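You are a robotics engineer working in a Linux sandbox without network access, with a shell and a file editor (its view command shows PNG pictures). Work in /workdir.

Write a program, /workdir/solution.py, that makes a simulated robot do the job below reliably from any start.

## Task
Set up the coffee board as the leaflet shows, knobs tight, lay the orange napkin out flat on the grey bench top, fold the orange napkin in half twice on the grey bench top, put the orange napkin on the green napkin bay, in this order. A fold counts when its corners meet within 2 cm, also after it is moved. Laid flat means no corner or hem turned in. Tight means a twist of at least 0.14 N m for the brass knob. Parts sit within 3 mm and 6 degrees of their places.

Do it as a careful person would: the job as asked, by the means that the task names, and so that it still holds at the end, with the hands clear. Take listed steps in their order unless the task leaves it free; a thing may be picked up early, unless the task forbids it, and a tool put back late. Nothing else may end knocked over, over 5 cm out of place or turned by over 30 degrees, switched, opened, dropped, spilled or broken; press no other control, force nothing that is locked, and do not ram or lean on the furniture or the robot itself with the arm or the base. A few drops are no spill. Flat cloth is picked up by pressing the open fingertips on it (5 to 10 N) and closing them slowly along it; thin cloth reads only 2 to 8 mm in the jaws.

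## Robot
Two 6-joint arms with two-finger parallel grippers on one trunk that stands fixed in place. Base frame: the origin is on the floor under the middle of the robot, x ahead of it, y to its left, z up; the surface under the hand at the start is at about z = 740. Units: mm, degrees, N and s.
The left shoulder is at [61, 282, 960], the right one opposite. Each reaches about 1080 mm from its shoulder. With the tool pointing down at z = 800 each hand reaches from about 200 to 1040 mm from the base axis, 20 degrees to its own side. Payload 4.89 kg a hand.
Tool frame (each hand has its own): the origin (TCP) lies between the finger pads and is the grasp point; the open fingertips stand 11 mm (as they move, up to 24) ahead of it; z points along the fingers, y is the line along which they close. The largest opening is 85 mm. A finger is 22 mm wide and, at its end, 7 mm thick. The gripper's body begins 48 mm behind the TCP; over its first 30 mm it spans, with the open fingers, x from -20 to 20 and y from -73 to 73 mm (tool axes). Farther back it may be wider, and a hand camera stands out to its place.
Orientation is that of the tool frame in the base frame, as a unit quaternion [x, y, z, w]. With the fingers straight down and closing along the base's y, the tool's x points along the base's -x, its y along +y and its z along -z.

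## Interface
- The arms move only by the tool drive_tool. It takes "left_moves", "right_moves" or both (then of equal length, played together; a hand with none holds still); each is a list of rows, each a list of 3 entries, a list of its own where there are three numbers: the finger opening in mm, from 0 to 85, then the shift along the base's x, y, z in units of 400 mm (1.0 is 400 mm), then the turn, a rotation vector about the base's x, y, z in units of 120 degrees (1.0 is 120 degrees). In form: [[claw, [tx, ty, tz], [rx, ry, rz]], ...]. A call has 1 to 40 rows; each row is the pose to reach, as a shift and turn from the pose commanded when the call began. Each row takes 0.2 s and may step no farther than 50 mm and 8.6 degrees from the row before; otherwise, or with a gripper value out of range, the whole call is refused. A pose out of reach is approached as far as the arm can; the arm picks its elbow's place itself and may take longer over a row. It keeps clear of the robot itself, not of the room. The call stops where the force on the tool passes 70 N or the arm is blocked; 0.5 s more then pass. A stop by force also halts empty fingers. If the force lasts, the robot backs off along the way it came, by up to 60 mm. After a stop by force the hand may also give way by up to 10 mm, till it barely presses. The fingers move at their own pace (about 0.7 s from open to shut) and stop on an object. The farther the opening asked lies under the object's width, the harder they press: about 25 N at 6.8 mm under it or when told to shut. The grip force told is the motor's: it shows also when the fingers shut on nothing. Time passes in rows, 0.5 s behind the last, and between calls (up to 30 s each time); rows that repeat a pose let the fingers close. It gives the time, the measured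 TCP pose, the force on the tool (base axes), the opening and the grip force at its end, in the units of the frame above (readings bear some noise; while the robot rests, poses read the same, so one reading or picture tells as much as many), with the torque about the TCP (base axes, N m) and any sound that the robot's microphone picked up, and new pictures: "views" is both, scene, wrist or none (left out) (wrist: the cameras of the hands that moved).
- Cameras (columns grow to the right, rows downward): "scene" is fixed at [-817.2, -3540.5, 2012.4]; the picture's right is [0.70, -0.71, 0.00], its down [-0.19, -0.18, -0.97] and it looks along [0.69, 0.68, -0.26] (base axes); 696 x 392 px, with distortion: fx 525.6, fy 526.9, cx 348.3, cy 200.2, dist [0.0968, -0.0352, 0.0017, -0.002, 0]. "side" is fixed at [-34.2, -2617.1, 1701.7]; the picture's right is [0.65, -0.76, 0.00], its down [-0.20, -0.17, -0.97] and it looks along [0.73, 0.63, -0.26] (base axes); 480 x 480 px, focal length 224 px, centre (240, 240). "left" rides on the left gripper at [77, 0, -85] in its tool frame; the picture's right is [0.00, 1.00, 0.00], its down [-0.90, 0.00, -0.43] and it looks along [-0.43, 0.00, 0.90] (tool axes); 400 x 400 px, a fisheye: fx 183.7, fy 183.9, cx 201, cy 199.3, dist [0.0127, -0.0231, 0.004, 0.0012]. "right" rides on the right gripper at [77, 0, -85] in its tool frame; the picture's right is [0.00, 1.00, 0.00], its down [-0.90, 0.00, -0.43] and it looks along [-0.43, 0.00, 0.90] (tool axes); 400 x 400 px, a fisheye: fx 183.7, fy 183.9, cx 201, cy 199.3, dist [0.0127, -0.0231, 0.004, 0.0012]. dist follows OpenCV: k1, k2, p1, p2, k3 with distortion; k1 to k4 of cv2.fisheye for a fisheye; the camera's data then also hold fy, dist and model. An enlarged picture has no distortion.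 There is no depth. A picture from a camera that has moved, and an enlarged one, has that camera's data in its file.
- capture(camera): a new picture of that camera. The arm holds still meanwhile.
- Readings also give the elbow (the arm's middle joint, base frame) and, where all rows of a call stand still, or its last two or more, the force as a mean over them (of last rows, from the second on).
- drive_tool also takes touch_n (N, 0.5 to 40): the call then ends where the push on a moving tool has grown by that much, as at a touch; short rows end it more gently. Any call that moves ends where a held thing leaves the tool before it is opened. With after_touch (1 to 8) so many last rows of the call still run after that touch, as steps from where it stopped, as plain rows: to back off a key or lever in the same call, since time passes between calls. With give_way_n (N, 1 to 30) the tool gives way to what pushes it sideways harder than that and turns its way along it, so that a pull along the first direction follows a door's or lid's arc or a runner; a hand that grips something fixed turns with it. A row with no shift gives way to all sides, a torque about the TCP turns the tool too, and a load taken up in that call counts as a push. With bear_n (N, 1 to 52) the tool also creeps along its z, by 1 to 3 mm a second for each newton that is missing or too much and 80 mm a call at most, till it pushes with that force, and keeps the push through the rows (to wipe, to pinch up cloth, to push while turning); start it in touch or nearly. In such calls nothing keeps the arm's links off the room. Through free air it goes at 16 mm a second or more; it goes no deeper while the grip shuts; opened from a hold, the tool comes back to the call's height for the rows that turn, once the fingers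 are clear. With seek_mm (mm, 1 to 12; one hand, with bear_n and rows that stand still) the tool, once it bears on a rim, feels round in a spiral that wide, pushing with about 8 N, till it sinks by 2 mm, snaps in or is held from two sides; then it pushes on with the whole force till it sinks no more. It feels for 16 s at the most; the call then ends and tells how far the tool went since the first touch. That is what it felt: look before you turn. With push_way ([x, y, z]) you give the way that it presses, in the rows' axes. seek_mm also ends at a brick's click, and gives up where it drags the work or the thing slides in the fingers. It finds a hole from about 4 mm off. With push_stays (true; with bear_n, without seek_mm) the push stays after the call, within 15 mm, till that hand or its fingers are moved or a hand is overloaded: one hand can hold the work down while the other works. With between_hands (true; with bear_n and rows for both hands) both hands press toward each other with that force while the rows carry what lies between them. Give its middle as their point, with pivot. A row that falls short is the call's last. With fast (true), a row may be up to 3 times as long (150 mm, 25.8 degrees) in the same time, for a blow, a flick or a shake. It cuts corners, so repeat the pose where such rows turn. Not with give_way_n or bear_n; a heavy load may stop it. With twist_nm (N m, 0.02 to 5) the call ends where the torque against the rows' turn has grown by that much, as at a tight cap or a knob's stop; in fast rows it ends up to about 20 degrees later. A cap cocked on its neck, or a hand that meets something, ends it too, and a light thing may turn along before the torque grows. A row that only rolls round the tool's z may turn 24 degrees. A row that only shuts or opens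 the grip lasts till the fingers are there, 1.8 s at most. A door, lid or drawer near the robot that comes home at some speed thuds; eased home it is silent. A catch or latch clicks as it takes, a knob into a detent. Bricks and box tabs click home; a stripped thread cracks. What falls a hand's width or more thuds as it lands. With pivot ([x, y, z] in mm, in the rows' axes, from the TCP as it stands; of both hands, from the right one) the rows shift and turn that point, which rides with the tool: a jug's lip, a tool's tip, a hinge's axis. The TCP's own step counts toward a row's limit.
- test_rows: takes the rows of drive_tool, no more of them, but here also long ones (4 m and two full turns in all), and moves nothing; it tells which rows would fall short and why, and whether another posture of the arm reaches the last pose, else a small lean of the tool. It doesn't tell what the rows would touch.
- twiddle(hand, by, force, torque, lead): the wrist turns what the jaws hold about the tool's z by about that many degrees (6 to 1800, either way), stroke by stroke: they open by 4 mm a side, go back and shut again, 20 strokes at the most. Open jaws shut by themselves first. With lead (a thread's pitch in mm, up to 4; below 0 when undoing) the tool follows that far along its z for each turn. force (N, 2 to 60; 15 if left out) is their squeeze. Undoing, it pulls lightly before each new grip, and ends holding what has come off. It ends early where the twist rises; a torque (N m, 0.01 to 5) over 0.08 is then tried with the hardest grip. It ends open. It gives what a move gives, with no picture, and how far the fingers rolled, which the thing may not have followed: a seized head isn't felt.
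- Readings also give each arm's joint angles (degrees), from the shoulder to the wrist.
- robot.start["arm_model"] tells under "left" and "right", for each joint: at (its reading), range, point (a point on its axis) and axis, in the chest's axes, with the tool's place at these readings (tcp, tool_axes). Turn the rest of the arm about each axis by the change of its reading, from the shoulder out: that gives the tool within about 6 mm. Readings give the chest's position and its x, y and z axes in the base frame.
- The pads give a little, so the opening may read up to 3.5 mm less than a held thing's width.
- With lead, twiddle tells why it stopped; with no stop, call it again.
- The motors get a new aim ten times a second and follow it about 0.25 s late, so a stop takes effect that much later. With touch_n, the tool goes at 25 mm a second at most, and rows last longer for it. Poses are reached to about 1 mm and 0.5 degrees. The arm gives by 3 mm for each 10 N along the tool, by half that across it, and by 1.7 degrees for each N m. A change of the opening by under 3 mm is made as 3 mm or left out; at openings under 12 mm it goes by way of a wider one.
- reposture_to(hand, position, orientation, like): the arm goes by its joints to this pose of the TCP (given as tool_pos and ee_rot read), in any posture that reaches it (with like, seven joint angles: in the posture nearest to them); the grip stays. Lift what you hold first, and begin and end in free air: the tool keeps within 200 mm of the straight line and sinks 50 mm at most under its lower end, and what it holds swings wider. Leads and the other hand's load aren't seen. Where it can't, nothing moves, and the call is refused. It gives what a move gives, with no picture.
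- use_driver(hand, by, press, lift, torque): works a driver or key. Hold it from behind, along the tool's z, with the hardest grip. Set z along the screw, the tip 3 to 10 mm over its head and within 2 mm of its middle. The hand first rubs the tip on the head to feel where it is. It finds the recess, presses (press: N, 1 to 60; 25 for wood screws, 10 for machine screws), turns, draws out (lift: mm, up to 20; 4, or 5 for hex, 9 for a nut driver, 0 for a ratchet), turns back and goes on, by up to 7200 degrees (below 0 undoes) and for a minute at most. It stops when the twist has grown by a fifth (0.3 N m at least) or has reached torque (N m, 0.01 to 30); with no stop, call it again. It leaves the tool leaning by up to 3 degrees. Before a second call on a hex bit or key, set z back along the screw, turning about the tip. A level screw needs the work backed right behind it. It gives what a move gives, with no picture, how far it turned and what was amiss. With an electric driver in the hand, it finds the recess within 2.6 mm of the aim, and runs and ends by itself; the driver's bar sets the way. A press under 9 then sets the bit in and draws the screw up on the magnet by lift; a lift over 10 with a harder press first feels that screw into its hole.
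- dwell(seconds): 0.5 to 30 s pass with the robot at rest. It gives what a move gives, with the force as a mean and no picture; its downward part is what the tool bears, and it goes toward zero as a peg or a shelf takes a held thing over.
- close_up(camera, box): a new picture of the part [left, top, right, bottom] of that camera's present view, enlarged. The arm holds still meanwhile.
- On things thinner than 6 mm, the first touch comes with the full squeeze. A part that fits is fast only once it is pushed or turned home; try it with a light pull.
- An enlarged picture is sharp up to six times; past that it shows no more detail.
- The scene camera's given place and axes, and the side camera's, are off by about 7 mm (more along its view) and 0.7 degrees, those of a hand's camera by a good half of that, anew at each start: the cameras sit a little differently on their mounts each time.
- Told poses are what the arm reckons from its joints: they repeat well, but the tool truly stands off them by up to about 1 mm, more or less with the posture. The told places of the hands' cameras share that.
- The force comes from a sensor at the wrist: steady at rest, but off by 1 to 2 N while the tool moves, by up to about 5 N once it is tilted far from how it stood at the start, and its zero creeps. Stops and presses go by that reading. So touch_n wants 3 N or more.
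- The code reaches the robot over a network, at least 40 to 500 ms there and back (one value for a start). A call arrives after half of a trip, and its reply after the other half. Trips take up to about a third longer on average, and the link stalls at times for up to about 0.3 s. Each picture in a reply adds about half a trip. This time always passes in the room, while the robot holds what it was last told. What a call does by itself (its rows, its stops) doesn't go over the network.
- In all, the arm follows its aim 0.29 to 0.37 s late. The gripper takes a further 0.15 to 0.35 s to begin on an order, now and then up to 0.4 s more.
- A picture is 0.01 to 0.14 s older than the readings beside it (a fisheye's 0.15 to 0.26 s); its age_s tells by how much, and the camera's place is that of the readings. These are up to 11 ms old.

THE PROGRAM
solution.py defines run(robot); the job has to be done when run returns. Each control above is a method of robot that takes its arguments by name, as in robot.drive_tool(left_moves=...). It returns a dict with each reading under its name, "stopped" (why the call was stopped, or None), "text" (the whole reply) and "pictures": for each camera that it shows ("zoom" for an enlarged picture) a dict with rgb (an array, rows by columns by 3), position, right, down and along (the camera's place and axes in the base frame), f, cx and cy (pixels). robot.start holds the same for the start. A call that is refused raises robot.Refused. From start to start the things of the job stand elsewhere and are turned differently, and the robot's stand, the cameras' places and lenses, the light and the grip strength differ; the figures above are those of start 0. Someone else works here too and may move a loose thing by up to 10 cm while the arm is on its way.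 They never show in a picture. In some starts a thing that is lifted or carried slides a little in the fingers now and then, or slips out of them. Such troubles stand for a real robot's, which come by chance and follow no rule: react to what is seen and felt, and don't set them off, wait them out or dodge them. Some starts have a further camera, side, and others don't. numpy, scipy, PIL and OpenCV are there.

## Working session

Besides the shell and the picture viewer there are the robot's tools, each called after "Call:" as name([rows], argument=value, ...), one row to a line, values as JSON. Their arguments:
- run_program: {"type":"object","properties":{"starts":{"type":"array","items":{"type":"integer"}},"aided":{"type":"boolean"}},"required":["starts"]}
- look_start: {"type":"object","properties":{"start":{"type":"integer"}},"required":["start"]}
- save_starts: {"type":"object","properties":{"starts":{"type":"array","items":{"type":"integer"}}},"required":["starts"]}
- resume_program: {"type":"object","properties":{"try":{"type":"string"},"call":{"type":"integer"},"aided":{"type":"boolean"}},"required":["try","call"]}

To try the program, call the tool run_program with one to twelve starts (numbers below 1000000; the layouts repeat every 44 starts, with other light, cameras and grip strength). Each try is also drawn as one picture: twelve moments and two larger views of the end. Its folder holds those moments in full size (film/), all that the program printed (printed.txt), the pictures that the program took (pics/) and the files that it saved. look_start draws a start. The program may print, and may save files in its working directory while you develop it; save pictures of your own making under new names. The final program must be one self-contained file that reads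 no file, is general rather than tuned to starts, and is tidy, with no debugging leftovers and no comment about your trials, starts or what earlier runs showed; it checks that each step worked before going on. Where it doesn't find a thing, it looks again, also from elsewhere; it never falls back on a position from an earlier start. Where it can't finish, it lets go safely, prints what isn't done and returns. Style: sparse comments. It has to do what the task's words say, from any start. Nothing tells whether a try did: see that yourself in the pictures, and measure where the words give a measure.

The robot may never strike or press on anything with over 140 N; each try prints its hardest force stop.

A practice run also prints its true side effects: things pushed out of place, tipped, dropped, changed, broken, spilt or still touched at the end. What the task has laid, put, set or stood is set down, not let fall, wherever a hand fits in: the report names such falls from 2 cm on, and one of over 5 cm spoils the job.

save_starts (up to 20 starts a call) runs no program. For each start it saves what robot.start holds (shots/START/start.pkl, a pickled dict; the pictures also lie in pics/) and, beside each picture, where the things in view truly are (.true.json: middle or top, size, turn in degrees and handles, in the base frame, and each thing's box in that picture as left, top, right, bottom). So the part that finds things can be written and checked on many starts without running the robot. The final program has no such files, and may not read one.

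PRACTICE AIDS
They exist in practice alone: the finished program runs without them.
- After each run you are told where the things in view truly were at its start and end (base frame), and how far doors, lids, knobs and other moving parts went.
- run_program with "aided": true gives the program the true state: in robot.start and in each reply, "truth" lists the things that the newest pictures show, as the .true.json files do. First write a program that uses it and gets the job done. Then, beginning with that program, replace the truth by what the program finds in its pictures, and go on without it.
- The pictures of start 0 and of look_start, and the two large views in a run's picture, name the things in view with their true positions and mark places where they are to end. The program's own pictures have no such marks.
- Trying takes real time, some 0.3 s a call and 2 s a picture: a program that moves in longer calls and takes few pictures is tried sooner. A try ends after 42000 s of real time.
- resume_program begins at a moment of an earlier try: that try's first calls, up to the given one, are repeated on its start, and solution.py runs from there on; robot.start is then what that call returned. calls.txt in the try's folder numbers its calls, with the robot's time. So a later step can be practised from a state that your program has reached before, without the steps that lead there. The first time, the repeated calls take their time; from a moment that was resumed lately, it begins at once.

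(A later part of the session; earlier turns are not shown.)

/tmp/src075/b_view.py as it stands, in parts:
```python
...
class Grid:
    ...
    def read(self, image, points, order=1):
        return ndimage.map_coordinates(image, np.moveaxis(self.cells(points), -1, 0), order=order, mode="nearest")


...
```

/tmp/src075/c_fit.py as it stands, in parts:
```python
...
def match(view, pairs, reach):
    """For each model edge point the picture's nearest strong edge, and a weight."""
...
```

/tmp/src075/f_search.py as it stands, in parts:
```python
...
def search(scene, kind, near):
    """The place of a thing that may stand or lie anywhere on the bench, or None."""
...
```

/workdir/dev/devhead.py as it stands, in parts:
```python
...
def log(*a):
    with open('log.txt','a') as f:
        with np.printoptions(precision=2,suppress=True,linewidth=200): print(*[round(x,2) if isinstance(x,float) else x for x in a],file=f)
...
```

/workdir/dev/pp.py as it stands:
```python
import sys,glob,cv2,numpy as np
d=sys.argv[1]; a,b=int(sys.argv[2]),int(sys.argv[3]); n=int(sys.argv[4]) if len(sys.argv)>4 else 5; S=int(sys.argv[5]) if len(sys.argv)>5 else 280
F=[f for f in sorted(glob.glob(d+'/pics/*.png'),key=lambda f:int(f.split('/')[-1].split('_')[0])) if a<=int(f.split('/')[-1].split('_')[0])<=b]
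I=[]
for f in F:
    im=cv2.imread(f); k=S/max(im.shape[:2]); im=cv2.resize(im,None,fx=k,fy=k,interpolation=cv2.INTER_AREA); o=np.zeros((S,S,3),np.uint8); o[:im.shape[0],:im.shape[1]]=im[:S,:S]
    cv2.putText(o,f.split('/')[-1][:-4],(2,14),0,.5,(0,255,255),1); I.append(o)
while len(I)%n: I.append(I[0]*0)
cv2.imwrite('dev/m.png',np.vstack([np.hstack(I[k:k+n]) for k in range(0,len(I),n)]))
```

View /workdir/dev/m.png

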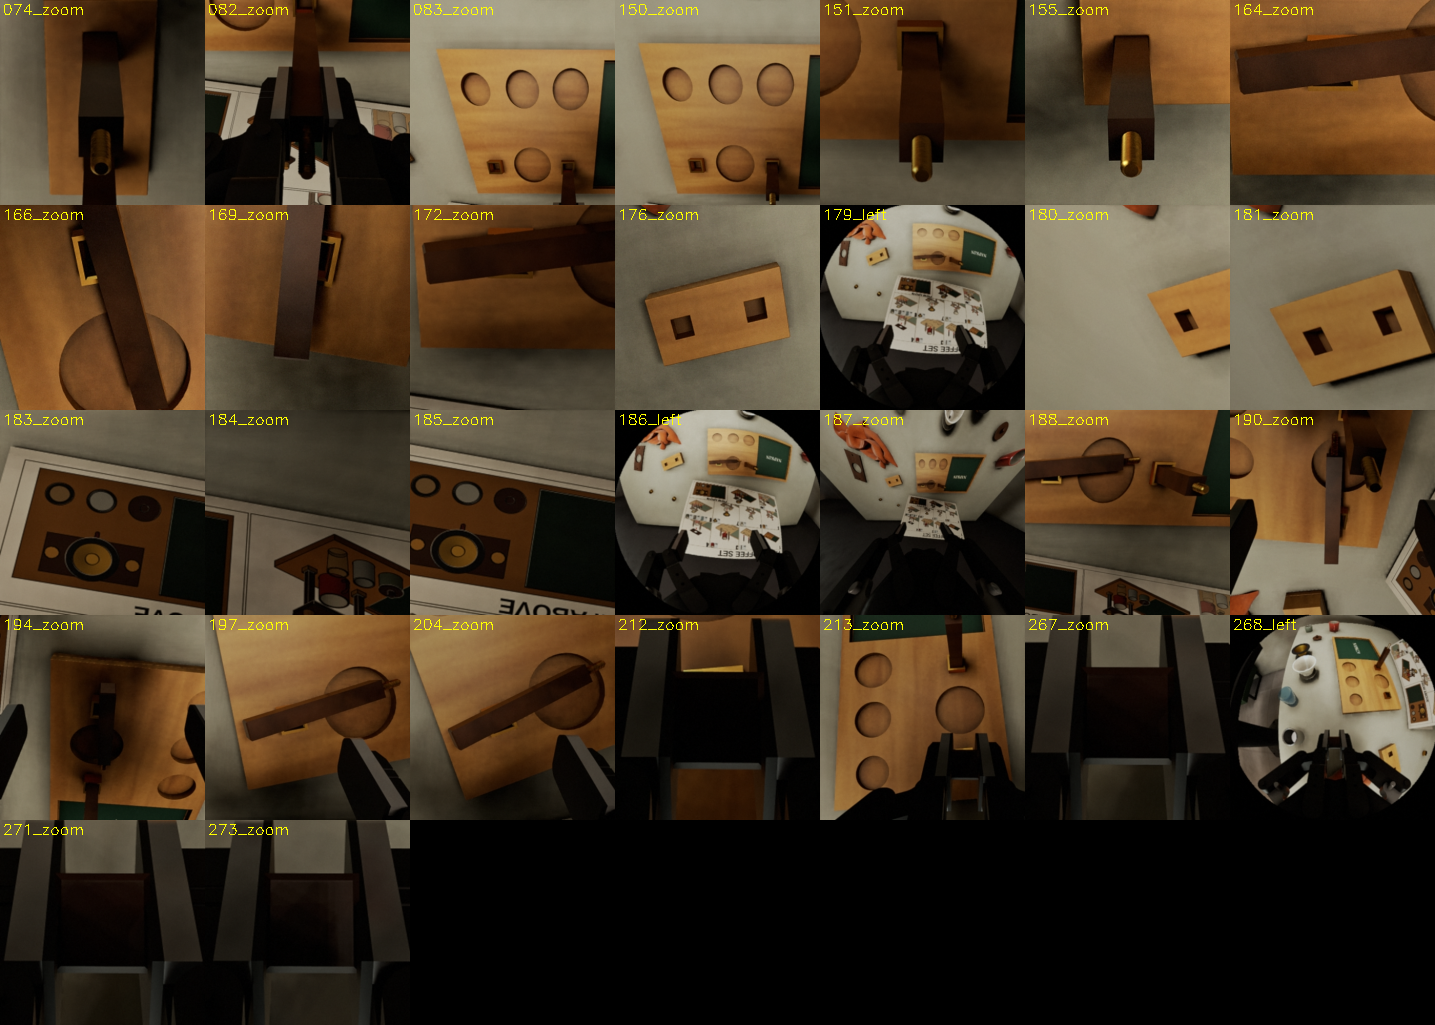

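Call:
resume_program(try="076_start145", call=180, aided=true)

```text
start 145: the program ran to its end; ended at 306 s after 2 calls; force stops 0; side effects: cof post1 is still touched; picture: runs/079_start145/film.png
truly, at the start (base frame, mm): coffee board middle [723.0, 221.0, 753.0], turned -91.0 degrees; stand bridge middle [682.0, -344.0, 745.0], turned 160.0 degrees; coffee dripper middle [522.0, 182.0, 771.0], turned 121.0 degrees; stand post middle [743.0, -102.0, 811.0], turned -77.0 degrees; stand post middle [756.0, -157.0, 811.0], turned -77.0 degrees; mesh filter middle [493.0, 298.0, 762.0], turned 100.0 degrees; enamel mug middle [647.0, 526.0, 770.0], turned -3.0 degrees; sugar pot middle [501.0, 568.0, 760.0], turned 156.0 degrees; milk pot middle [488.0, -26.0, 767.0], turned -93.0 degrees; small water glass middle [474.0, 84.0, 771.0], turned -152.0 degrees; sugar pot lid middle [553.0, 435.0, 752.0], turned 155.0 degrees; brass knob middle [938.0, -157.0, 748.0], turned -53.0 degrees; brass knob middle [884.0, -297.0, 748.0], turned -86.0 degrees; orange napkin middle [600.0, -206.0, 755.0], its own corners [[675.0, -85.0, 741.0], [683.0, -169.0, 742.0], [504.0, -299.0, 744.0], [578.0, -211.0, 748.0]], 30% lying open; grey bench top top [780.0, 50.0, 740.0], turned -90.0 degrees; green napkin bay top [725.0, 319.0, 748.0], turned -91.0 degrees
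truly, at the end (base frame, mm): coffee board middle [723.0, 222.0, 753.0], turned -91.0 degrees; stand bridge middle [682.0, -344.0, 745.0], turned 160.0 degrees; coffee dripper middle [522.0, 182.0, 771.0], turned 121.0 degrees; stand post middle [771.0, 187.0, 813.0], turned -1.0 degrees; stand post middle [768.0, 72.0, 844.0], turned -96.0 degrees; mesh filter middle [493.0, 298.0, 762.0], turned 100.0 degrees; enamel mug middle [647.0, 526.0, 770.0], turned -3.0 degrees; sugar pot middle [501.0, 568.0, 760.0], turned 156.0 degrees; milk pot middle [488.0, -26.0, 767.0], turned -93.0 degrees; small water glass middle [474.0, 84.0, 771.0], turned -152.0 degrees; sugar pot lid middle [553.0, 435.0, 752.0], turned 155.0 degrees; brass knob middle [938.0, -157.0, 748.0], turned -53.0 degrees; brass knob middle [884.0, -297.0, 748.0], turned -86.0 degrees; orange napkin middle [600.0, -206.0, 755.0], its own corners [[675.0, -85.0, 741.0], [683.0, -169.0, 742.0], [504.0, -299.0, 744.0], [578.0, -211.0, 748.0]], 30% lying open; grey bench top top [780.0, 50.0, 740.0], turned -90.0 degrees; green napkin bay top [724.0, 320.0, 748.0], turned -91.0 degrees
```

```bash
cd /workdir; cat src/h_cloth.py
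```

```text
# ---------------------------------------------------------------- seeing cloth

SIDE = 272.0
QUARTERS = np.array([(-1, 1, 0), (1, 1, 0), (1, -1, 0), (-1, -1, 0)], float)  # near left, far left, far right, near right


def largest(mask):
    labels, count = ndimage.label(ndimage.binary_opening(mask))
    return ndimage.binary_fill_holes(labels == np.bincount(labels[labels > 0]).argmax()) if count else labels > 0


class Sheet:
    """The napkin as some pictures show it, laid out on the level that it lies on."""

    def __init__(self, scene, views, centre, reach=330, board=None):
        self.views, self.grid = views, Grid.around(centre, reach, 1.5)
        self.level = BENCH + (12 if board else 2)
        points = self.grid.points(self.level)
        ground = np.abs(board.place.local(points) - BAY)[..., :2].max(-1) < 88 if board else points[..., 0] > scene.front + 5
        seen = [scene.open_to(view, points, [board]) & ground for view in views]
        self.masks = [largest(known & (likeness(view.tones(points), "orange") > 0.9)) for view, known in zip(views, seen)]
        self.mask = largest(np.any(self.masks, 0) & np.all([mask | ~known for mask, known in zip(self.masks, seen)], 0))
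        self.share = self.mask.sum() * (self.grid.pitch / SIDE) ** 2
        if self.share < 0.04:
            raise Trouble("the napkin is not where it was")
        fringe = ndimage.binary_dilation(self.mask, iterations=2)
        self.overhangs, self.cut = (fringe & ~ground).sum() > 10, (fringe & ground & ~np.any(seen, 0)).sum() > 10
        self.depths = ndimage.distance_transform_edt(self.mask) * self.grid.pitch
        self.middle = at(points[self.mask].mean(0), BENCH)
        cells = max(cv2.findContours(self.mask.astype(np.uint8), cv2.RETR_EXTERNAL, cv2.CHAIN_APPROX_NONE)[0], key=len)[:, 0]
        line = self.grid.place(ndimage.gaussian_filter1d(cells[:, ::-1].astype(float), 1.0, 0, mode="wrap"), BENCH)
        run = np.cumsum(norm(line - np.roll(line, 1, 0)))
        line = np.column_stack([np.interp(np.arange(0, run[-1], 2.0), run, c, period=run[-1]) for c in line.T])
        self.outline = line if np.cross(line, np.roll(line, -1, 0))[:, 2].sum() > 0 else line[::-1]
        centre, size, angle = cv2.minAreaRect(line[:, :2].astype(np.float32))
        self.place = Place(at(centre, BENCH), wrap(angle, 90))
        self.size = np.array(size[::-1] if round((angle - self.place.yaw) / 90) % 2 else size)

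    def depth(self, points):
        """How far points lie inside the outline."""
        return self.grid.read(self.depths, np.reshape(points, (-1, 3)))

    def angles(self, span):
        """The outline's inner angle at each of its points, between its neighbours this far away."""
        ahead, behind = (np.roll(self.outline, by, 0) - self.outline for by in (-span // 2, span // 2))
        return (heading(behind.T) - heading(ahead.T)) % 360

    def tips(self):
        """Where on the outline it comes to a point, and at what angle."""
        angles = (self.angles(16) + self.angles(40)) / 2
        index = np.flatnonzero((angles < 150) & (angles <= ndimage.minimum_filter1d(angles, 25, mode="wrap")))
        return index, angles[index]

    def corner(self, guess, outward):
        """The farthest point of the cloth in that direction near the guess; two pictures give its height."""
        found = []
        for view, mask in zip(self.views, self.masks):
            points = self.grid.place(np.argwhere(mask), self.level)
            points = points[norm((points - guess)[:, :2]) < 50]
            if len(points):
                far = points @ outward
                point = points[far > far.max() - 1.5].mean(0) + 0.7 * outward
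                if view.shows(ring(point, 7, 8)).all():
                    found.append((point, (view.eye - point) / (view.eye[2] - self.level)))
        if not found:
            raise Trouble("a corner of the napkin is hidden")
        (a, up_a), (b, up_b) = found[0], found[-1]
        rise = np.clip((a - b) @ (up_b - up_a) / ((up_b - up_a) @ (up_b - up_a) + 1e-3), -1, 25)
        return (a + b + rise * (up_a + up_b)) / 2

    def corners(self):
        outwards = unit(self.place.rot.apply(QUARTERS))
        return np.array([self.corner(self.outline[(self.outline @ outward).argmax()], outward) for outward in outwards])

    def chamfers(self):
        """How far each corner falls short of the point where its two hems would meet."""
        shorts = []
        for outward in unit(self.place.rot.apply(QUARTERS)):
            line = np.roll(self.outline, -(self.outline @ outward).argmax(), 0)
            hems = line[9:24], line[-24:-9]
            normals = [np.cross(hem[-1] - hem[0], UP)[:2] for hem in hems]
            meeting = np.linalg.lstsq(normals, [normal @ hem.mean(0)[:2] for normal, hem in zip(normals, hems)], rcond=0.05)[0]
            shorts.append((meeting - line[0, :2]) @ outward[:2])
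        return np.array(shorts)

    def squareness(self):
        """The shortest side, and the bluntest corner's angle."""
        index = (self.outline @ self.place.rot.apply(QUARTERS).T).argmax(0)
        corners = self.outline[index]
        return norm(corners - np.roll(corners, 1, 0)).min(), self.angles(30)[index].max()


def gape(view, corner, bearing):
    """How far apart the layers' corners lie in a close view from outside, in which each hem shows as a dark line."""
    points = Grid.around(corner, 60, 0.25).points(corner[2])
    lines = 1.7 * ndimage.gaussian_laplace(np.log(view.rgb[..., 0] + 10), 1.3)
    tones = ndimage.gaussian_filter(view.tones(points), (1, 1, 0))
    cloth = largest(view.shows(points) & (tones[..., 1] > 0.3) & (tones[..., 1] + tones[..., 2] > -0.15))
    top = largest(ndimage.binary_erosion(cloth & (view.sample(view.project(points), lines) < 0.02), iterations=2))
    if not top.any():
        raise Trouble("the napkin's corners are hidden")
    tips = np.array([points[layer][(points[layer] @ way(bearing + by)).argmax()] + blur * way(bearing)
                     for layer, by, blur in ((cloth, -25, 0), (cloth, 0, 0), (cloth, 25, 0), (top, 0, 1.5))])
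    gape.last = cloth, top, tips  #dev
    gaped(view, bearing, norm(tips[:, None] - tips).max())  #dev
    return norm(tips[:, None] - tips).max()


# ---------------------------------------------------------------- moving the hands on cloth

def fingertips(point, height=0.0, opening=0.0):
    """The TCP that puts the upright fingertips this high over a point of the bench."""
    return at(point, BENCH + height + tip(opening))


def bulk(hand, pos, turn, opening=0.0):
    """The hand, wrist and forearm as balls (x, y, z, radius)."""
    rot, half = frame(*turn), opening / 2
    balls = np.array([(0, 0, 10, 14 + half), (0, 0, -35, 36 + half), (0, 39 + half / 4, -62, 27), (0, -39 - half / 4, -62, 27),
                      (-35, 0, -100, 28), (45, 0, -100, 28), (80, 0, -100, 26), (0, 0, -150, 48), (0, 0, -hand.length, 64)], float)
    balls[:, :3] = rot.apply(balls[:, :3]) + pos
    joint = hand.posture(pos, rot)[3]
    back = unit(hand.base + 450 * UP - joint)
    arm = [(*point, 62) for point in ((joint + balls[-1, :3]) / 2, joint, joint + 110 * back, joint + 220 * back)]
    return np.r_[balls, arm]


def hands_apart(poses, opening):
    """The gap between the two arms in these poses."""
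    a, b = (bulk(hand, pos, turn, opening) for hand, (pos, turn) in poses.items())
    return (norm(a[:, None, :3] - b[:, :3]) - a[:, None, 3] - b[:, 3]).min()


def arm_room(scene, hand, pos, turn):
    """The gap between the wrist or forearm and the nearest thing."""
    balls = bulk(hand, pos, turn)[7:]
    return min((np.hypot(*np.maximum(thing.gaps(balls[:, :3]), 0)) - balls[:, 3:]).min() for thing in scene.things)


def move(stops, step=48.0):
    """Takes one hand or both through their stops, and makes sure that they got there."""
    hand, options = next(iter(stops)), dict(step=step, on_cloth=True)
    guarded(hand.bot.together(*map(stops.get, hand.bot.hands), **options) if len(stops) == 2 else hand.go(*stops[hand], **options))
    for hand, own in stops.items():
        goals = [stop[0] for stop in own if stop[0] is not None]
        if goals and norm(hand.pos - goals[-1]) > 12:
            log('SHORT', hand.name, hand.pos, goals[-1], hand.turn, hand.bot.now[hand.name + '_joint angles'])  #dev
            raise Trouble(f"the {hand.name} hand did not get to its place")


def bring(scene, poses, opening):
    """Brings one hand or both to poses (position, turn); an idle hand makes way."""
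    for hand in [hand for hand in poses if hand.other not in poses and hand.other.claw > 0]:
        if abs(hand.other.pos[1] - poses[hand][0][1]) < 400 or abs(hand.other.pos[1] - hand.pos[1]) < 250:
            park(scene, hand.other)
    move({hand: way_to(scene, hand, pos, turn, opening) for hand, (pos, turn) in poses.items()})


def clings(hand):
    """Whether cloth hangs from the open fingers: it then shows under the same fingertip whichever way the hand faces."""
    under = np.array([dots((-10, 0, 10), side * np.array([30, 42, 54]), z) for side in (1, -1) for z in (30, 45, 60)])
    shares = []
    for yaw in (140, 70, 0):
        move({hand: [(None, (yaw * hand.side, 0)), (None,), (None,)]})
        tones = picture(hand).tones(tool(hand).world(under.reshape(2, -1, 3)))
        shares.append(((likeness(tones, "orange") > 0.9) & (tones[..., 1] + tones[..., 2] > -0.15)).mean(1))
    log('   clings', hand.name, np.array(shares).T.ravel())  #dev
    return np.min(shares, 0).max() > 0.2


def unsnag(scene, hand):
    """Trails the clinging napkin on the bench, and draws the finger out lengthwise while the other hand holds it."""
    outward, inward = np.array([0, hand.side, 0]), -90 * hand.side
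    scene.napkin = spot = workplace(scene) - [0, 70, 0] - 55 * outward
    park(scene, hand.other)
    move({hand: [(within_reach(hand, fingertips(spot + by * outward, height), (inward, 0)), (inward, 0), 0)
                 for by, height in ((-115, 380), (-115, 250), (145, 25))]}, step=30)
    held(scene, 'trailed')  #dev
    pinch(scene, {hand.other: (spot, -inward)}, 56)
    hand.go((spot + 140 * (outward + UP), (inward, 45), 30), (spot + 300 * (outward + UP),), step=10)
    held(scene, 'pulled')  #dev
    move({hand.other: [(None, None, 40)] + [(None,)] * 4})
    stand_up(scene.bot.hands)


def look(scene, reach=240):
    """Finds the napkin on the bench, with one camera on either side above it."""
    spots = [(scene.front + 170, scene.one(BOARD).place.pos[1] + y) for y in (-400, -650, -150, 100)]
    for _ in range(8):
        centre = at(scene.napkin, BENCH)
        above = at(np.maximum(centre + [20, 0, 0], [scene.front + 100, -np.inf, 0]), 1040)
        bring(scene, {hand: (within_reach(hand, above + [0, 150 * hand.side, 0], (0, 0)), (0, 0)) for hand in scene.bot.hands}, 85)
        try:
            sheet = Sheet(scene, [close_up(hand, ring(centre, reach)) for hand in scene.bot.hands], centre, reach + 90)
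        except Trouble:
            sheet = None
        lying = sheet and np.all(sheet.masks, 0).sum() > 0.7 * np.any(sheet.masks, 0).sum()
        snagged = [hand for hand in scene.bot.hands if not lying and clings(hand)]
        if snagged:
            unsnag(scene, snagged[0])
        elif sheet:
            scene.napkin = sheet.middle
            if not sheet.cut or reach > 300:
                return sheet
        elif reach > 300:
            scene.napkin, spots = spots[0], spots[1:] + spots[:1]
        reach = min(reach + 110, 320)
    raise Lost("the napkin is not to be found on the bench")


def touch_down(scene, pins, opening, height=50, level=0.0):
    """Stands the fingertips just over the cloth; pins gives each hand its point and yaw."""
    bring(scene, {hand: (fingertips(point, level + height), (yaw, 0)) for hand, (point, yaw) in pins.items()}, opening)
    move({hand: [(fingertips(point, level + 3, opening),), (None,)] for hand, (point, _) in pins.items()}, step=20)


def bear(paths, force):
    """Presses down along paths of (opening, level shift, turn)."""
    for hand, rows in paths.items():
        hand.claw, hand.turn[0] = float(rows[-1][0]), hand.turn[0] + rows[-1][2]
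    moves = {hand.name + "_moves": [[float(claw), list(at(shift, 0) / 400), [0, 0, turn / 120]] for claw, shift, turn in rows]
             for hand, rows in paths.items()}
    guarded(hand.bot.call("drive_tool", **moves, bear_n=force))


def lift_off(hands, height=60):
    move({hand: [(hand.pos + 14 * UP,), (hand.pos + height * UP,)] for hand in hands}, step=15)


def ramp(count):
    """Shares of a move in so many steps, with a rest before and after."""
    count = int(np.clip(np.ceil(count), 1, 35))
    return np.r_[0, 0, 0, np.arange(1, count + 1) / count, 1, 1]


def slide(scene, sheet, centre, goal, turn=0.0):
    """Presses on the napkin and takes it along: its point centre goes to the goal, and it turns about it."""
    def moved(points, share):
        return centre + (goal - centre) * share + spin(turn * share).apply(points - centre)

    centre, goal, best = at(centre, BENCH), at(goal, BENCH), (-np.inf,)
    spots = sheet.grid.points(BENCH)[::5, ::5][sheet.mask[::5, ::5]]
    lead = (spots - sheet.middle) @ (goal - centre) / (norm(goal - centre) + 3 * abs(turn) + 1e-6)
    room = np.min([thing.gaps(spots)[0].min(-1) for thing in scene.things], 0)
    for yaw in np.arange(-75, 91, 15.0):
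        firm = np.min([sheet.depth(spots + by * way(yaw + 90)) for by in (-44, 44)], 0)
        merit = 4 * np.minimum(firm, 24) + 5 * np.minimum(room, 70) + 0.3 * lead - 0.2 * norm(spots - sheet.middle)
        merit -= abs(yaw + turn / 2) / 30 + 5 * np.maximum(scene.front + 22 + 44 * abs(way(yaw + turn)[1]) - moved(spots, 1)[:, 0], 0)
        best = max(best, (merit.max(), yaw, merit.argmax()))
    yaw, spot = best[1], spots[best[2]]
    poses = [(fingertips(moved(spot, share), 3, 80), (yaw + turn * share, 0)) for share in np.linspace(0, 1, 12)]
    hand = max(scene.bot.hands, key=lambda hand: min(hand.posture(pos, frame(*lean))[0] for pos, lean in poses))
    blocked = np.isinf([scene.crowding(body(hand, *pose, 80)) for pose in poses])
    if blocked.any():
        if not blocked[0]:
            pinch(scene, {hand: (spot, yaw)}, 56)
        raise Trouble("the napkin has to be lifted past something")
    touch_down(scene, {hand: (spot, yaw)}, 80, 75)
    count = int(norm(goal - centre) / 330) + 1
    for part in range(count):
        shares = (part + ramp(max(norm(moved(spot, 1) - spot) / 10, abs(turn) / 6) / count)) / count
        bear({hand: [(80, moved(spot, share) - moved(spot, shares[0]), turn * (share - shares[0])) for share in shares]}, 4)
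    lift_off([hand])
    scene.napkin, scene.hems = moved(sheet.middle, 1), scene.hems + turn


def pull(scene, paths, turns):
    """Both hands press on the napkin and take two of its points along their paths, turning as they go."""
    hands = scene.bot.hands
    touch_down(scene, {hand: (path[0], -turns[-1] / 2) for hand, path in zip(hands, paths)}, 16)
    bear({hand: [(16, point - path[0], turn) for point, turn in zip(path, turns)] for hand, path in zip(hands, paths)}, 5)
    log('  pull', turns[-1], [hand.force for hand in hands])  #dev
    lift_off(hands)


def wipe_hem(scene, sheet):
    """Slides the near hem over the bench's edge and back, which unrolls whatever is tucked under it."""
    hand, centre = scene.bot.right, sheet.place.pos
    for lead, goal in ((-25, scene.front + sheet.size[0] / 2 - 65), (sheet.size[0] / 2 - 55, workplace(scene)[0])):
        shift = np.array([goal - centre[0], 0, 0])
        touch_down(scene, {hand: (centre + [lead, 0, 0], 0)}, 80)
        bear({hand: [(80, s * shift, 0) for s in ramp(norm(shift) / 11)]}, 4)
        lift_off([hand])
        scene.napkin = centre = centre + shift


def has_cloth(hand):
    return hand.claw == 0 and 0.7 < hand.width < 14


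def check_cloth(hands):
    if not all(map(has_cloth, hands)):
        raise Trouble("the napkin slipped out of the fingers")


def pinch(scene, nips, opening, level=0.0):
    """Gathers the cloth under the fingertips; where there is room the inner finger stays, so as not to pull against the other hand."""
    inward = {hand: way(yaw - 90 * hand.side) for hand, (_, yaw) in nips.items()}
    creep = (len(nips) - 1) / 2
    while creep > 0 and hands_apart({hand: (fingertips(point + creep * opening * inward[hand]), (yaw, 0))
                                     for hand, (point, yaw) in nips.items()}, 0) < 0:
        creep -= 0.0625
    touch_down(scene, nips, opening, level=level)
    claws = [opening] * 5 + list(range(opening - 4, 2, -4)) + [0] * 4
    bear({hand: [(claw, inward[hand] * (opening - claw) * creep, 0) for claw in claws] for hand in nips}, 7)
    move({hand: [(hand.pos + 14 * UP,), (None,)] for hand in nips}, step=7)
    log('  pinch', opening, creep, [(hand.name, hand.width, hand.force[1]) for hand in nips])  #dev


def tauten(bot, most):
    """Draws the hands apart until the cloth between them is tight; tells how far they went in all."""
    across, before = unit(at(bot.left.pos - bot.right.pos, 0)), norm(bot.left.pos - bot.right.pos)
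    steps = np.linspace(0, most / 2, int(np.clip(most / 4, 2, 40)) + 1)[1:]
    bot.call("drive_tool", **{hand.name + "_moves": [[0, list(across * hand.side * step / 400), [0, 0, 0]] for step in steps]
                              for hand in bot.hands}, touch_n=3)
    log('  taut', before, norm(bot.left.pos - bot.right.pos), [(hand.width, hand.force[1]) for hand in bot.hands])  #dev
    return norm(bot.left.pos - bot.right.pos) - before


def carry(bot, stops, step=35.0):
    """Moves the cloth between the upright hands through stops (x, y, fingertip height), turning it to face ahead."""
    across, middle = at(bot.left.pos - bot.right.pos, 0), (bot.left.pos + bot.right.pos) / 2
    now, paths = np.r_[middle - fingertips((0, 0)), heading(across) - 90], {hand: [] for hand in bot.hands}
    first = now[3]
    for stop in stops:
        goal = np.r_[stop, 0]
        for state in np.linspace(now, goal, int(abs(now[3]) / 12) + 2)[1:]:
            for hand in bot.hands:
                point = at(state, 0) + hand.side * norm(across) / 2 * way(state[3] + 90)
                paths[hand].append((fingertips(point, state[2]), (hand.turn[0] + state[3] - first, 0)))
        now = goal
    move({hand: path + [(None,)] for hand, path in paths.items()}, step=step)


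def slip_out(hand, opened):
    """Opens the fingers to this stop, and draws them lengthwise from under the cloth."""
    move({hand: [opened] + [(None,)] * 3})
    move({hand: [(hand.pos - hand.rot.apply(50 * UP),)]}, step=12)


def stand_up(hands):
    move({hand: [(at(hand.pos, max(hand.pos[2], 900)),), (at(hand.pos, max(hand.pos[2], 960)), (0, 0, 0))] for hand in hands})


# ---------------------------------------------------------------- gripping cloth by its faces

def sidelong(hand, point, height, flip=0.0, opening=0.0):
    """The stop that puts the lower pad's tip there, the hand lying along the bench's edge; flip 1 turns it over."""
    across = np.interp(point[1] * hand.side, (-190, -90), (1, 0))  # reaching across, the wrist nears the bench and its stop
    turn = (-hand.side * (76 + 28 * flip), 54 - 5 * across, -hand.side * (90 + (165 - 12 * across) * flip))
    below = frame(*turn[:2]).apply([opening / 2, 0, tip(opening)])
    return at(point, BENCH + height) - below, turn, opening


def scoop(scene, corners, depth):
    """Takes corners that hang over the bench's front edge between the pads; tells where the pads' tips are."""
    tips = {hand: np.array([scene.front - 13, corner[1] - hand.side * depth, BENCH]) for hand, corner in corners.items()}
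    clear = {hand: point + [0, hand.side * (depth + 25), 0] for hand, point in tips.items()}
    halfway = {hand: (at(point + [20, 45 * hand.side, 0], 900), (-41 * hand.side, 25, -45 * hand.side)) for hand, point in clear.items()}
    bring(scene, halfway, 78)
    move({hand: [sidelong(hand, point, 50, 0, 78), (None,)] for hand, point in clear.items()}, step=40)
    move({hand: [sidelong(hand, clear[hand], -44, 0, 78), sidelong(hand, point, -44, 0, 78), (None,)]
          for hand, point in tips.items()}, step=15)
    move({hand: [sidelong(hand, point, 0, 0, 78), (None,)] +
          [sidelong(hand, point, 2, 0, opening) for opening in (64, 50, 37, 24, 12, 0, 0, 0, 0)]
          for hand, point in tips.items()}, step=8)
    log('  scoop', [(hand.width, hand.force) for hand in tips])  #dev
    if not all(map(has_cloth, tips)):
        move({hand: [sidelong(hand, point, 0, 0, 78)] * 4 + [sidelong(hand, point, -30, 0, 78)] for hand, point in tips.items()}, step=15)
        raise Trouble("a corner of the napkin missed the pads")
    return tips
```

```bash
cd /workdir; for s in 136 142; do ls runs/076_start$s/pics/*.png | xargs -n1 basename | sort -n | awk -F_ '$1>380{printf "%s ",$1}'; echo; done | cut -c1-1500; python3 dev/pp.py runs/076_start142 1130 1400 8 180
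```

```text
381 387 388 390 396 397 406 407 409 416 417 418 425 428 429 431 434 435 437 444 445 451 453 454 465 466 478 479 490 491 503 504 519 520 531 532 544 545 552 553 555 556 563 564 576 577 584 585 591 592 598 599 606 607 618 619 625 626 632 633 645 646 652 653 659 660 667 668 675 676 687 688 699 700 706 707 715 716 722 723 734 735 741 742 749 750 761 762 768 769 780 781 788 789 800 801 807 808 814 815 822 823 829 830 837 838 844 845 856 857 859 860 867 868 881 882 891 892 895 898 909 911 912 924 925 936 937 948 949 960 961 973 974 985 986 997 998 1009 1010 1022 1023 1034 1035 1046 1047 1058 1059 1071 1072 1074 1075 1081 1082 1084 1085 1092 1093 1099 1100 1106 1107 1118 1119 1126 1127 1133 1134 1140 1141 1152 1153 1159 1160 1166 1167 1178 1179 1191 1192 1203 1204 1215 1216 1222 1223 1229 1230 1236 1237 1249 1250 1256 1257 1263 1264 1270 1271 1282 1283 1289 1290 1301 1302 1308 1309 1316 1317 1323 1324 1335 1336 1347 1348 1359 1360 1366 1367 1374 1375 1381 1382 1390 1391 1397 1398 1409 1410 1416 1417 1428 1429 1435 1436 1442 1443 1449 1450 1462 1463 1469 1470 1481 1482 1488 1489 1495 1496 1507 1508 1510 1511 1518 1519 1532 1533 1542 1543 1546 1549 1556 1557 1569 1570 1579 1580 1583 1594 1596 1597 1612 1613 1627 1628 1639 1640 1651 1652 1663 1664 1675 1676 1688 1689 1695 1696 1702 1703 1710 1711 1717 1718 1724 1725 1731 1732 1743 1744 1750 1751 1757 1758 1770 1771 1777 1778 1785 1786 1797 1798 1804 1805 1811 1812 1823 1824 1830 1831 1838 1839 1845 1846 1857 1858 1865 1866 1872 1873 18
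381 390 391 393 400 401 410 411 413 421 428 429 438 439 441 447 448 456 457 463 464 472 473 480 481 485 487 488 492 494 495 500 504 505 507 513 514 523 524 526 532 533 551 552 554 560 561 562 569 572 574 576 578 581 582 584 585 596 597 609 610 616 617 624 625 632 633 644 645 651 652 658 659 671 672 678 679 681 682 689 690 703 704 713 714 717 729 731 732 743 744 755 756 768 769 780 781 792 793 805 806 817 818 824 825 831 832 839 840 851 852 863 864 870 871 877 878 885 886 893 894 900 901 912 913 919 920 927 928 939 940 946 947 958 959 965 966 972 973 980 981 992 993 1004 1005 1011 1012 1018 1019 1025 1026 1038 1039 1045 1046 1052 1053 1064 1065 1071 1072 1084 1085 1091 1092 1098 1099 1105 1106 1117 1118 1124 1125 1137 1138 1144 1145 1151 1152 1158 1159 1170 1171 1177 1178 1189 1190 1197 1198 1204 1205 1216 1217 1223 1224 1235 1236 1242 1243 1249 1250 1262 1263 1274 1275 1281 1282 1288 1289 1295 1296 1307 1308 1314 1315 1321 1322 1334 1335 1341 1342 1353 1354 1360 1361 1367 1368 1379 1380 
```

View /workdir/dev/m.png

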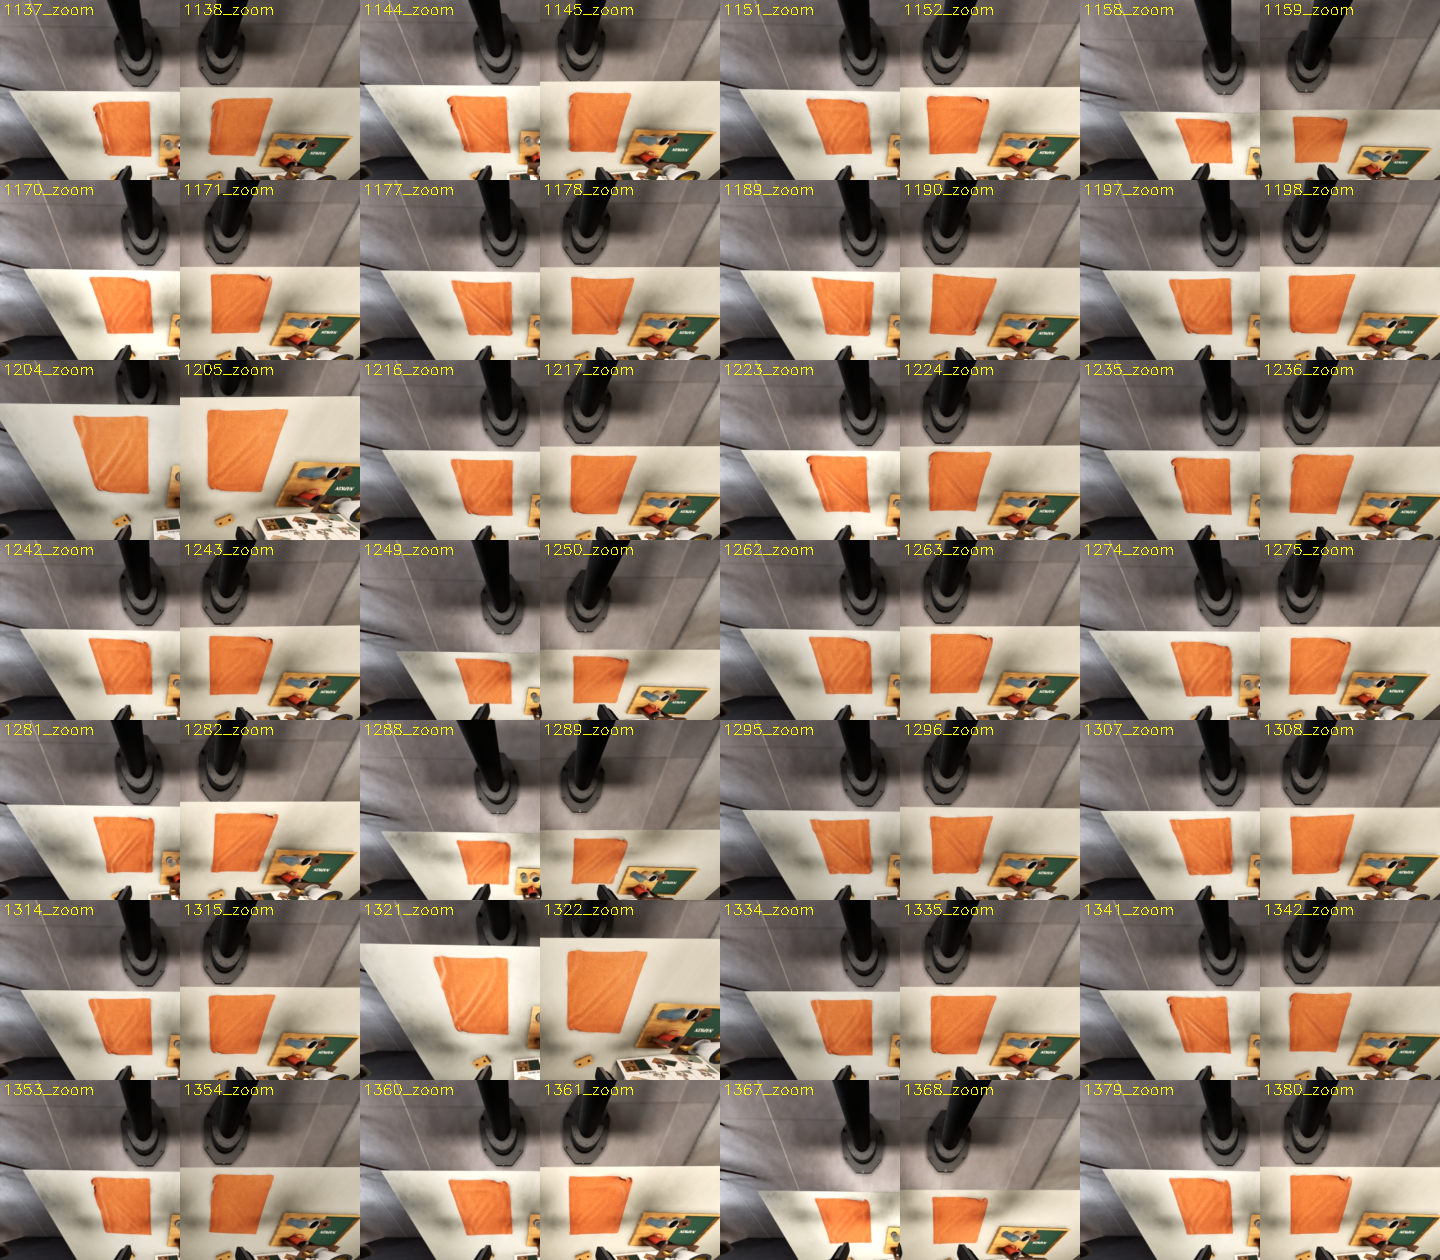

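```bash
cd /workdir; cat > dev/pz.py <<'E'
import sys,glob,cv2,numpy as np
from scipy import ndimage
S=int(sys.argv[1]); n=int(sys.argv[2]); I=[]
for spec in sys.argv[3:]:
  d,ks=spec.split(':')
  A=sorted(int(f.split('/')[-1].split('_')[0]) for f in glob.glob(f'runs/{d}/pics/*_zoom.png'))
  if '-' in ks:
    a,b,*st=map(int,ks.split('-')); K=[k for k in A if a<=k<=b and k+1 in A and k-1 not in A][::st[0] if st else 1]
  else: K=[min(A,key=lambda a:abs(a-int(k))) for k in ks.split(',')]
  for k in K:
    im=cv2.imread(glob.glob(f'runs/{d}/pics/{k:03d}_zoom.png')[0]); f=im.astype(float)
    m=(f[...,2]>1.45*f[...,1])&(f[...,2]>110)&(f[...,1]>1.2*f[...,0]); L,c=ndimage.label(ndimage.binary_opening(m,iterations=3))
    if c:
        y,x=np.nonzero(L==np.bincount(L[L>0]).argmax()); r=max(np.ptp(y),np.ptp(x))*.58; cy,cx=(y.max()+y.min())/2,(x.max()+x.min())/2
    else: r=im.shape[0]/2; cy=cx=r
    s=S/2/r; o=cv2.warpAffine(im,np.array([[s,0,S/2-s*cx],[0,s,S/2-s*cy]]),(S,S),flags=cv2.INTER_CUBIC); cv2.putText(o,str(k),(2,14),0,.5,(255,0,0),1); I.append(o)
while len(I)%n: I.append(I[0]*0)
cv2.imwrite('dev/m.png',np.vstack([np.hstack(I[k:k+n]) for k in range(0,len(I),n)]))
E
python3 dev/pz.py 160 9 076_start142:580-900 076_start136:1590-2240-3
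```

```text
(no output)
```

View /workdir/dev/m.png

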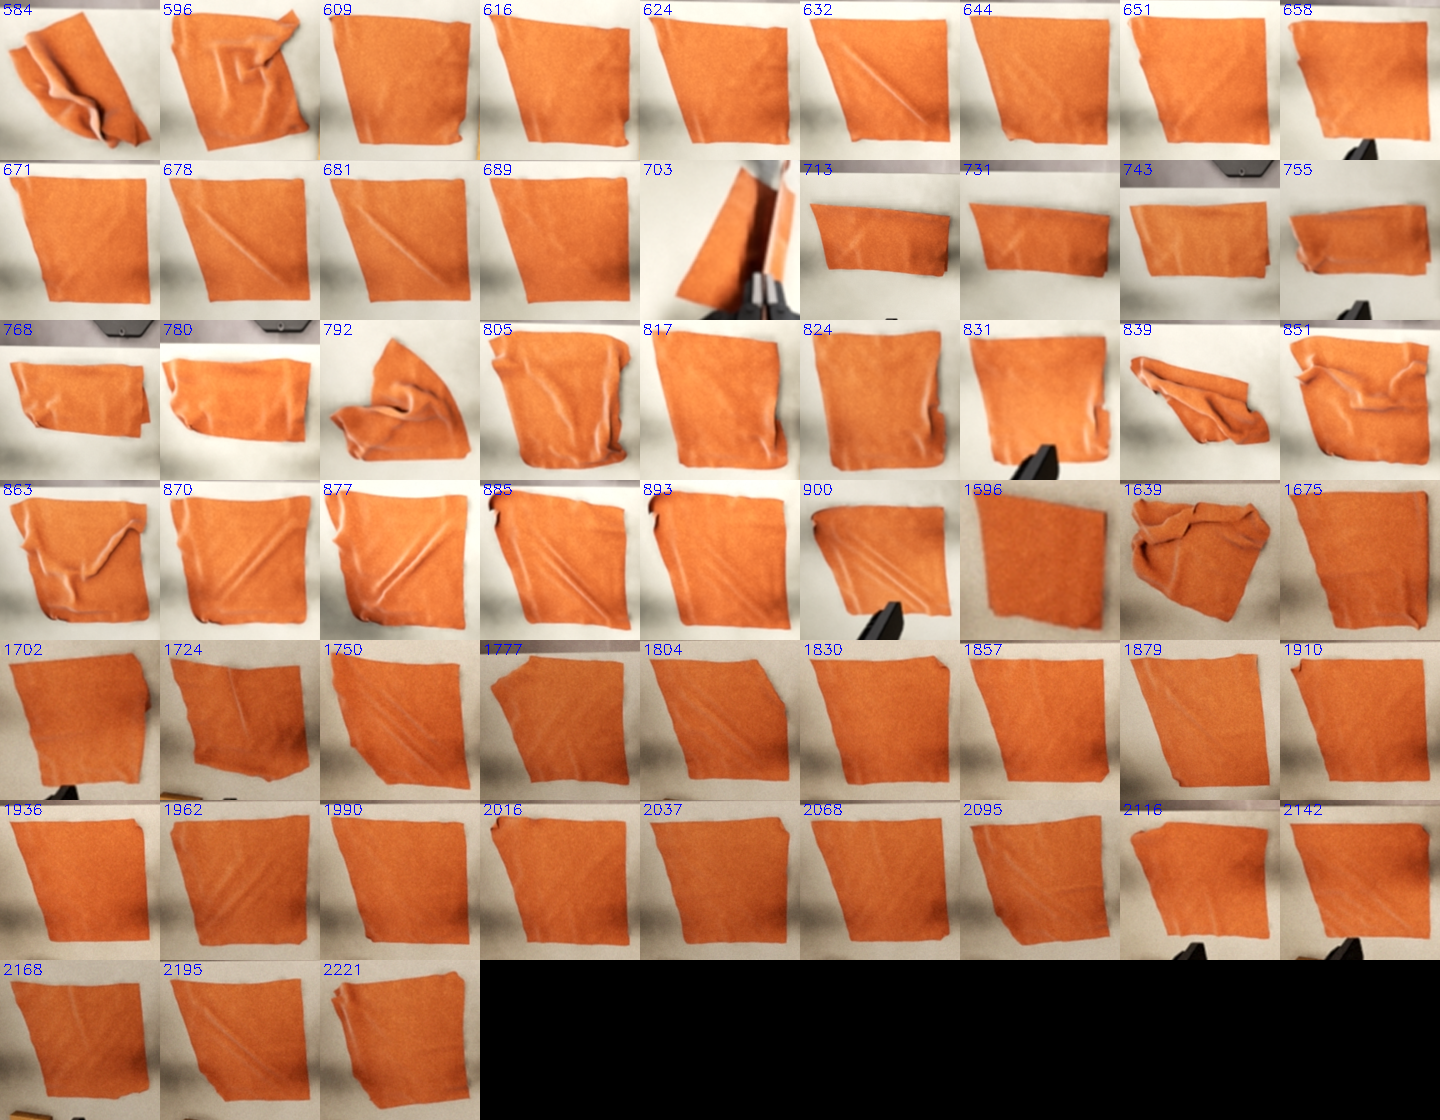

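```bash
cd /workdir; cat > dev/fl.py <<'E'
import sys,re
for d in sys.argv[1:]:
    try: L=open(d+'/log.txt').read().split('\n')
    except: continue
    n=r=0; out=[]; last=''
    for l in L:
        if re.match(r's\d+ t\d+ c\d+ look',l): n+=1; last=l
        if l.startswith('  pinch'): r+=1
        if l.startswith(('FLAT','CAPPED')) and n:
            m=re.search(r'c(\d+) .*open ([\d.]+) sides \[(.*?)\]',last)
            out.append(f"{'CAP ' if l[0]=='C' else ''}{n}/{r}p"+(f" c{m[1]} o{m[2]} s{min(map(int,m[3].split(',')))}" if m and n>24 else f" s{min(map(int,m[3].split(',')))}" if m else '')); n=r=0
    if out: print(d[5:].replace('_start',':'),' | '.join(out))
E
python3 dev/fl.py runs/059* runs/062* runs/064* runs/07[1-5]*
```

```text
059:22 4/2p s266
059:23 13/4p s268
059:24 6/2p s261
059:25 14/7p s273
059:27 18/5p s270 | CAP 12/11p s206
059:30 7/3p s264
059:38 7/4p s265
059:48 4/2p s274 | CAP 34/7p c801 o0.95 s251
059:77 10/3p s268
062:26 7/4p s271
062:42 4/3p s270
062:73 13/3p s264
062:75 8/5p s266
062:78 7/2p s269 | 14/6p s267 | 19/6p s263
062:80 13/2p s272
062:81 14/3p s268
062:84 14/2p s274
062:85 10/3p s267
062:87 10/2p s270 | 36/10p c942 o0.99 s262
064:100 7/2p s272
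064:102 10/7p s272
064:103 17/8p s266
064:105 10/2p s268
064:106 8/3p s268
064:95 21/5p s270
064:96 5/2p s272
064:97 8/4p s269
064:98 22/5p s268
064:99 11/2p s265
074:113 13/11p s266
074:119 13/12p s270
074:120 CAP 25/29p c1007 o0.84 s204
074:121 9/7p s268 | 8/7p s267
074:123 20/12p s266
074:125 10/4p s270
074:126 10/11p s266 | CAP 18/12p s264
074:127 8/6p s266
074:128 11/14p s269 | 12/9p s266
074:129 CAP 35/22p c1148 o0.91 s203
074:131 8/2p s273
074:132 27/19p c955 o0.96 s263 | CAP 5/5p s28
075:113 44/8p c857 o1.0 s259 | 12/8p s267
075:119 11/3p s271 | 7/2p s271
075:120 10/3p s270
075:121 10/5p s267
075:125 25/13p c731 o0.98 s271 | 13/4p s264 | 15/2p s273 | CAP 42/7p c1576 o0.96 s260
075:126 23/5p s271
075:128 10/3p s268
075:129 14/3p s270
075:132 14/6p s273
075:133 7/2p s266
075:134 4/2p s273
```

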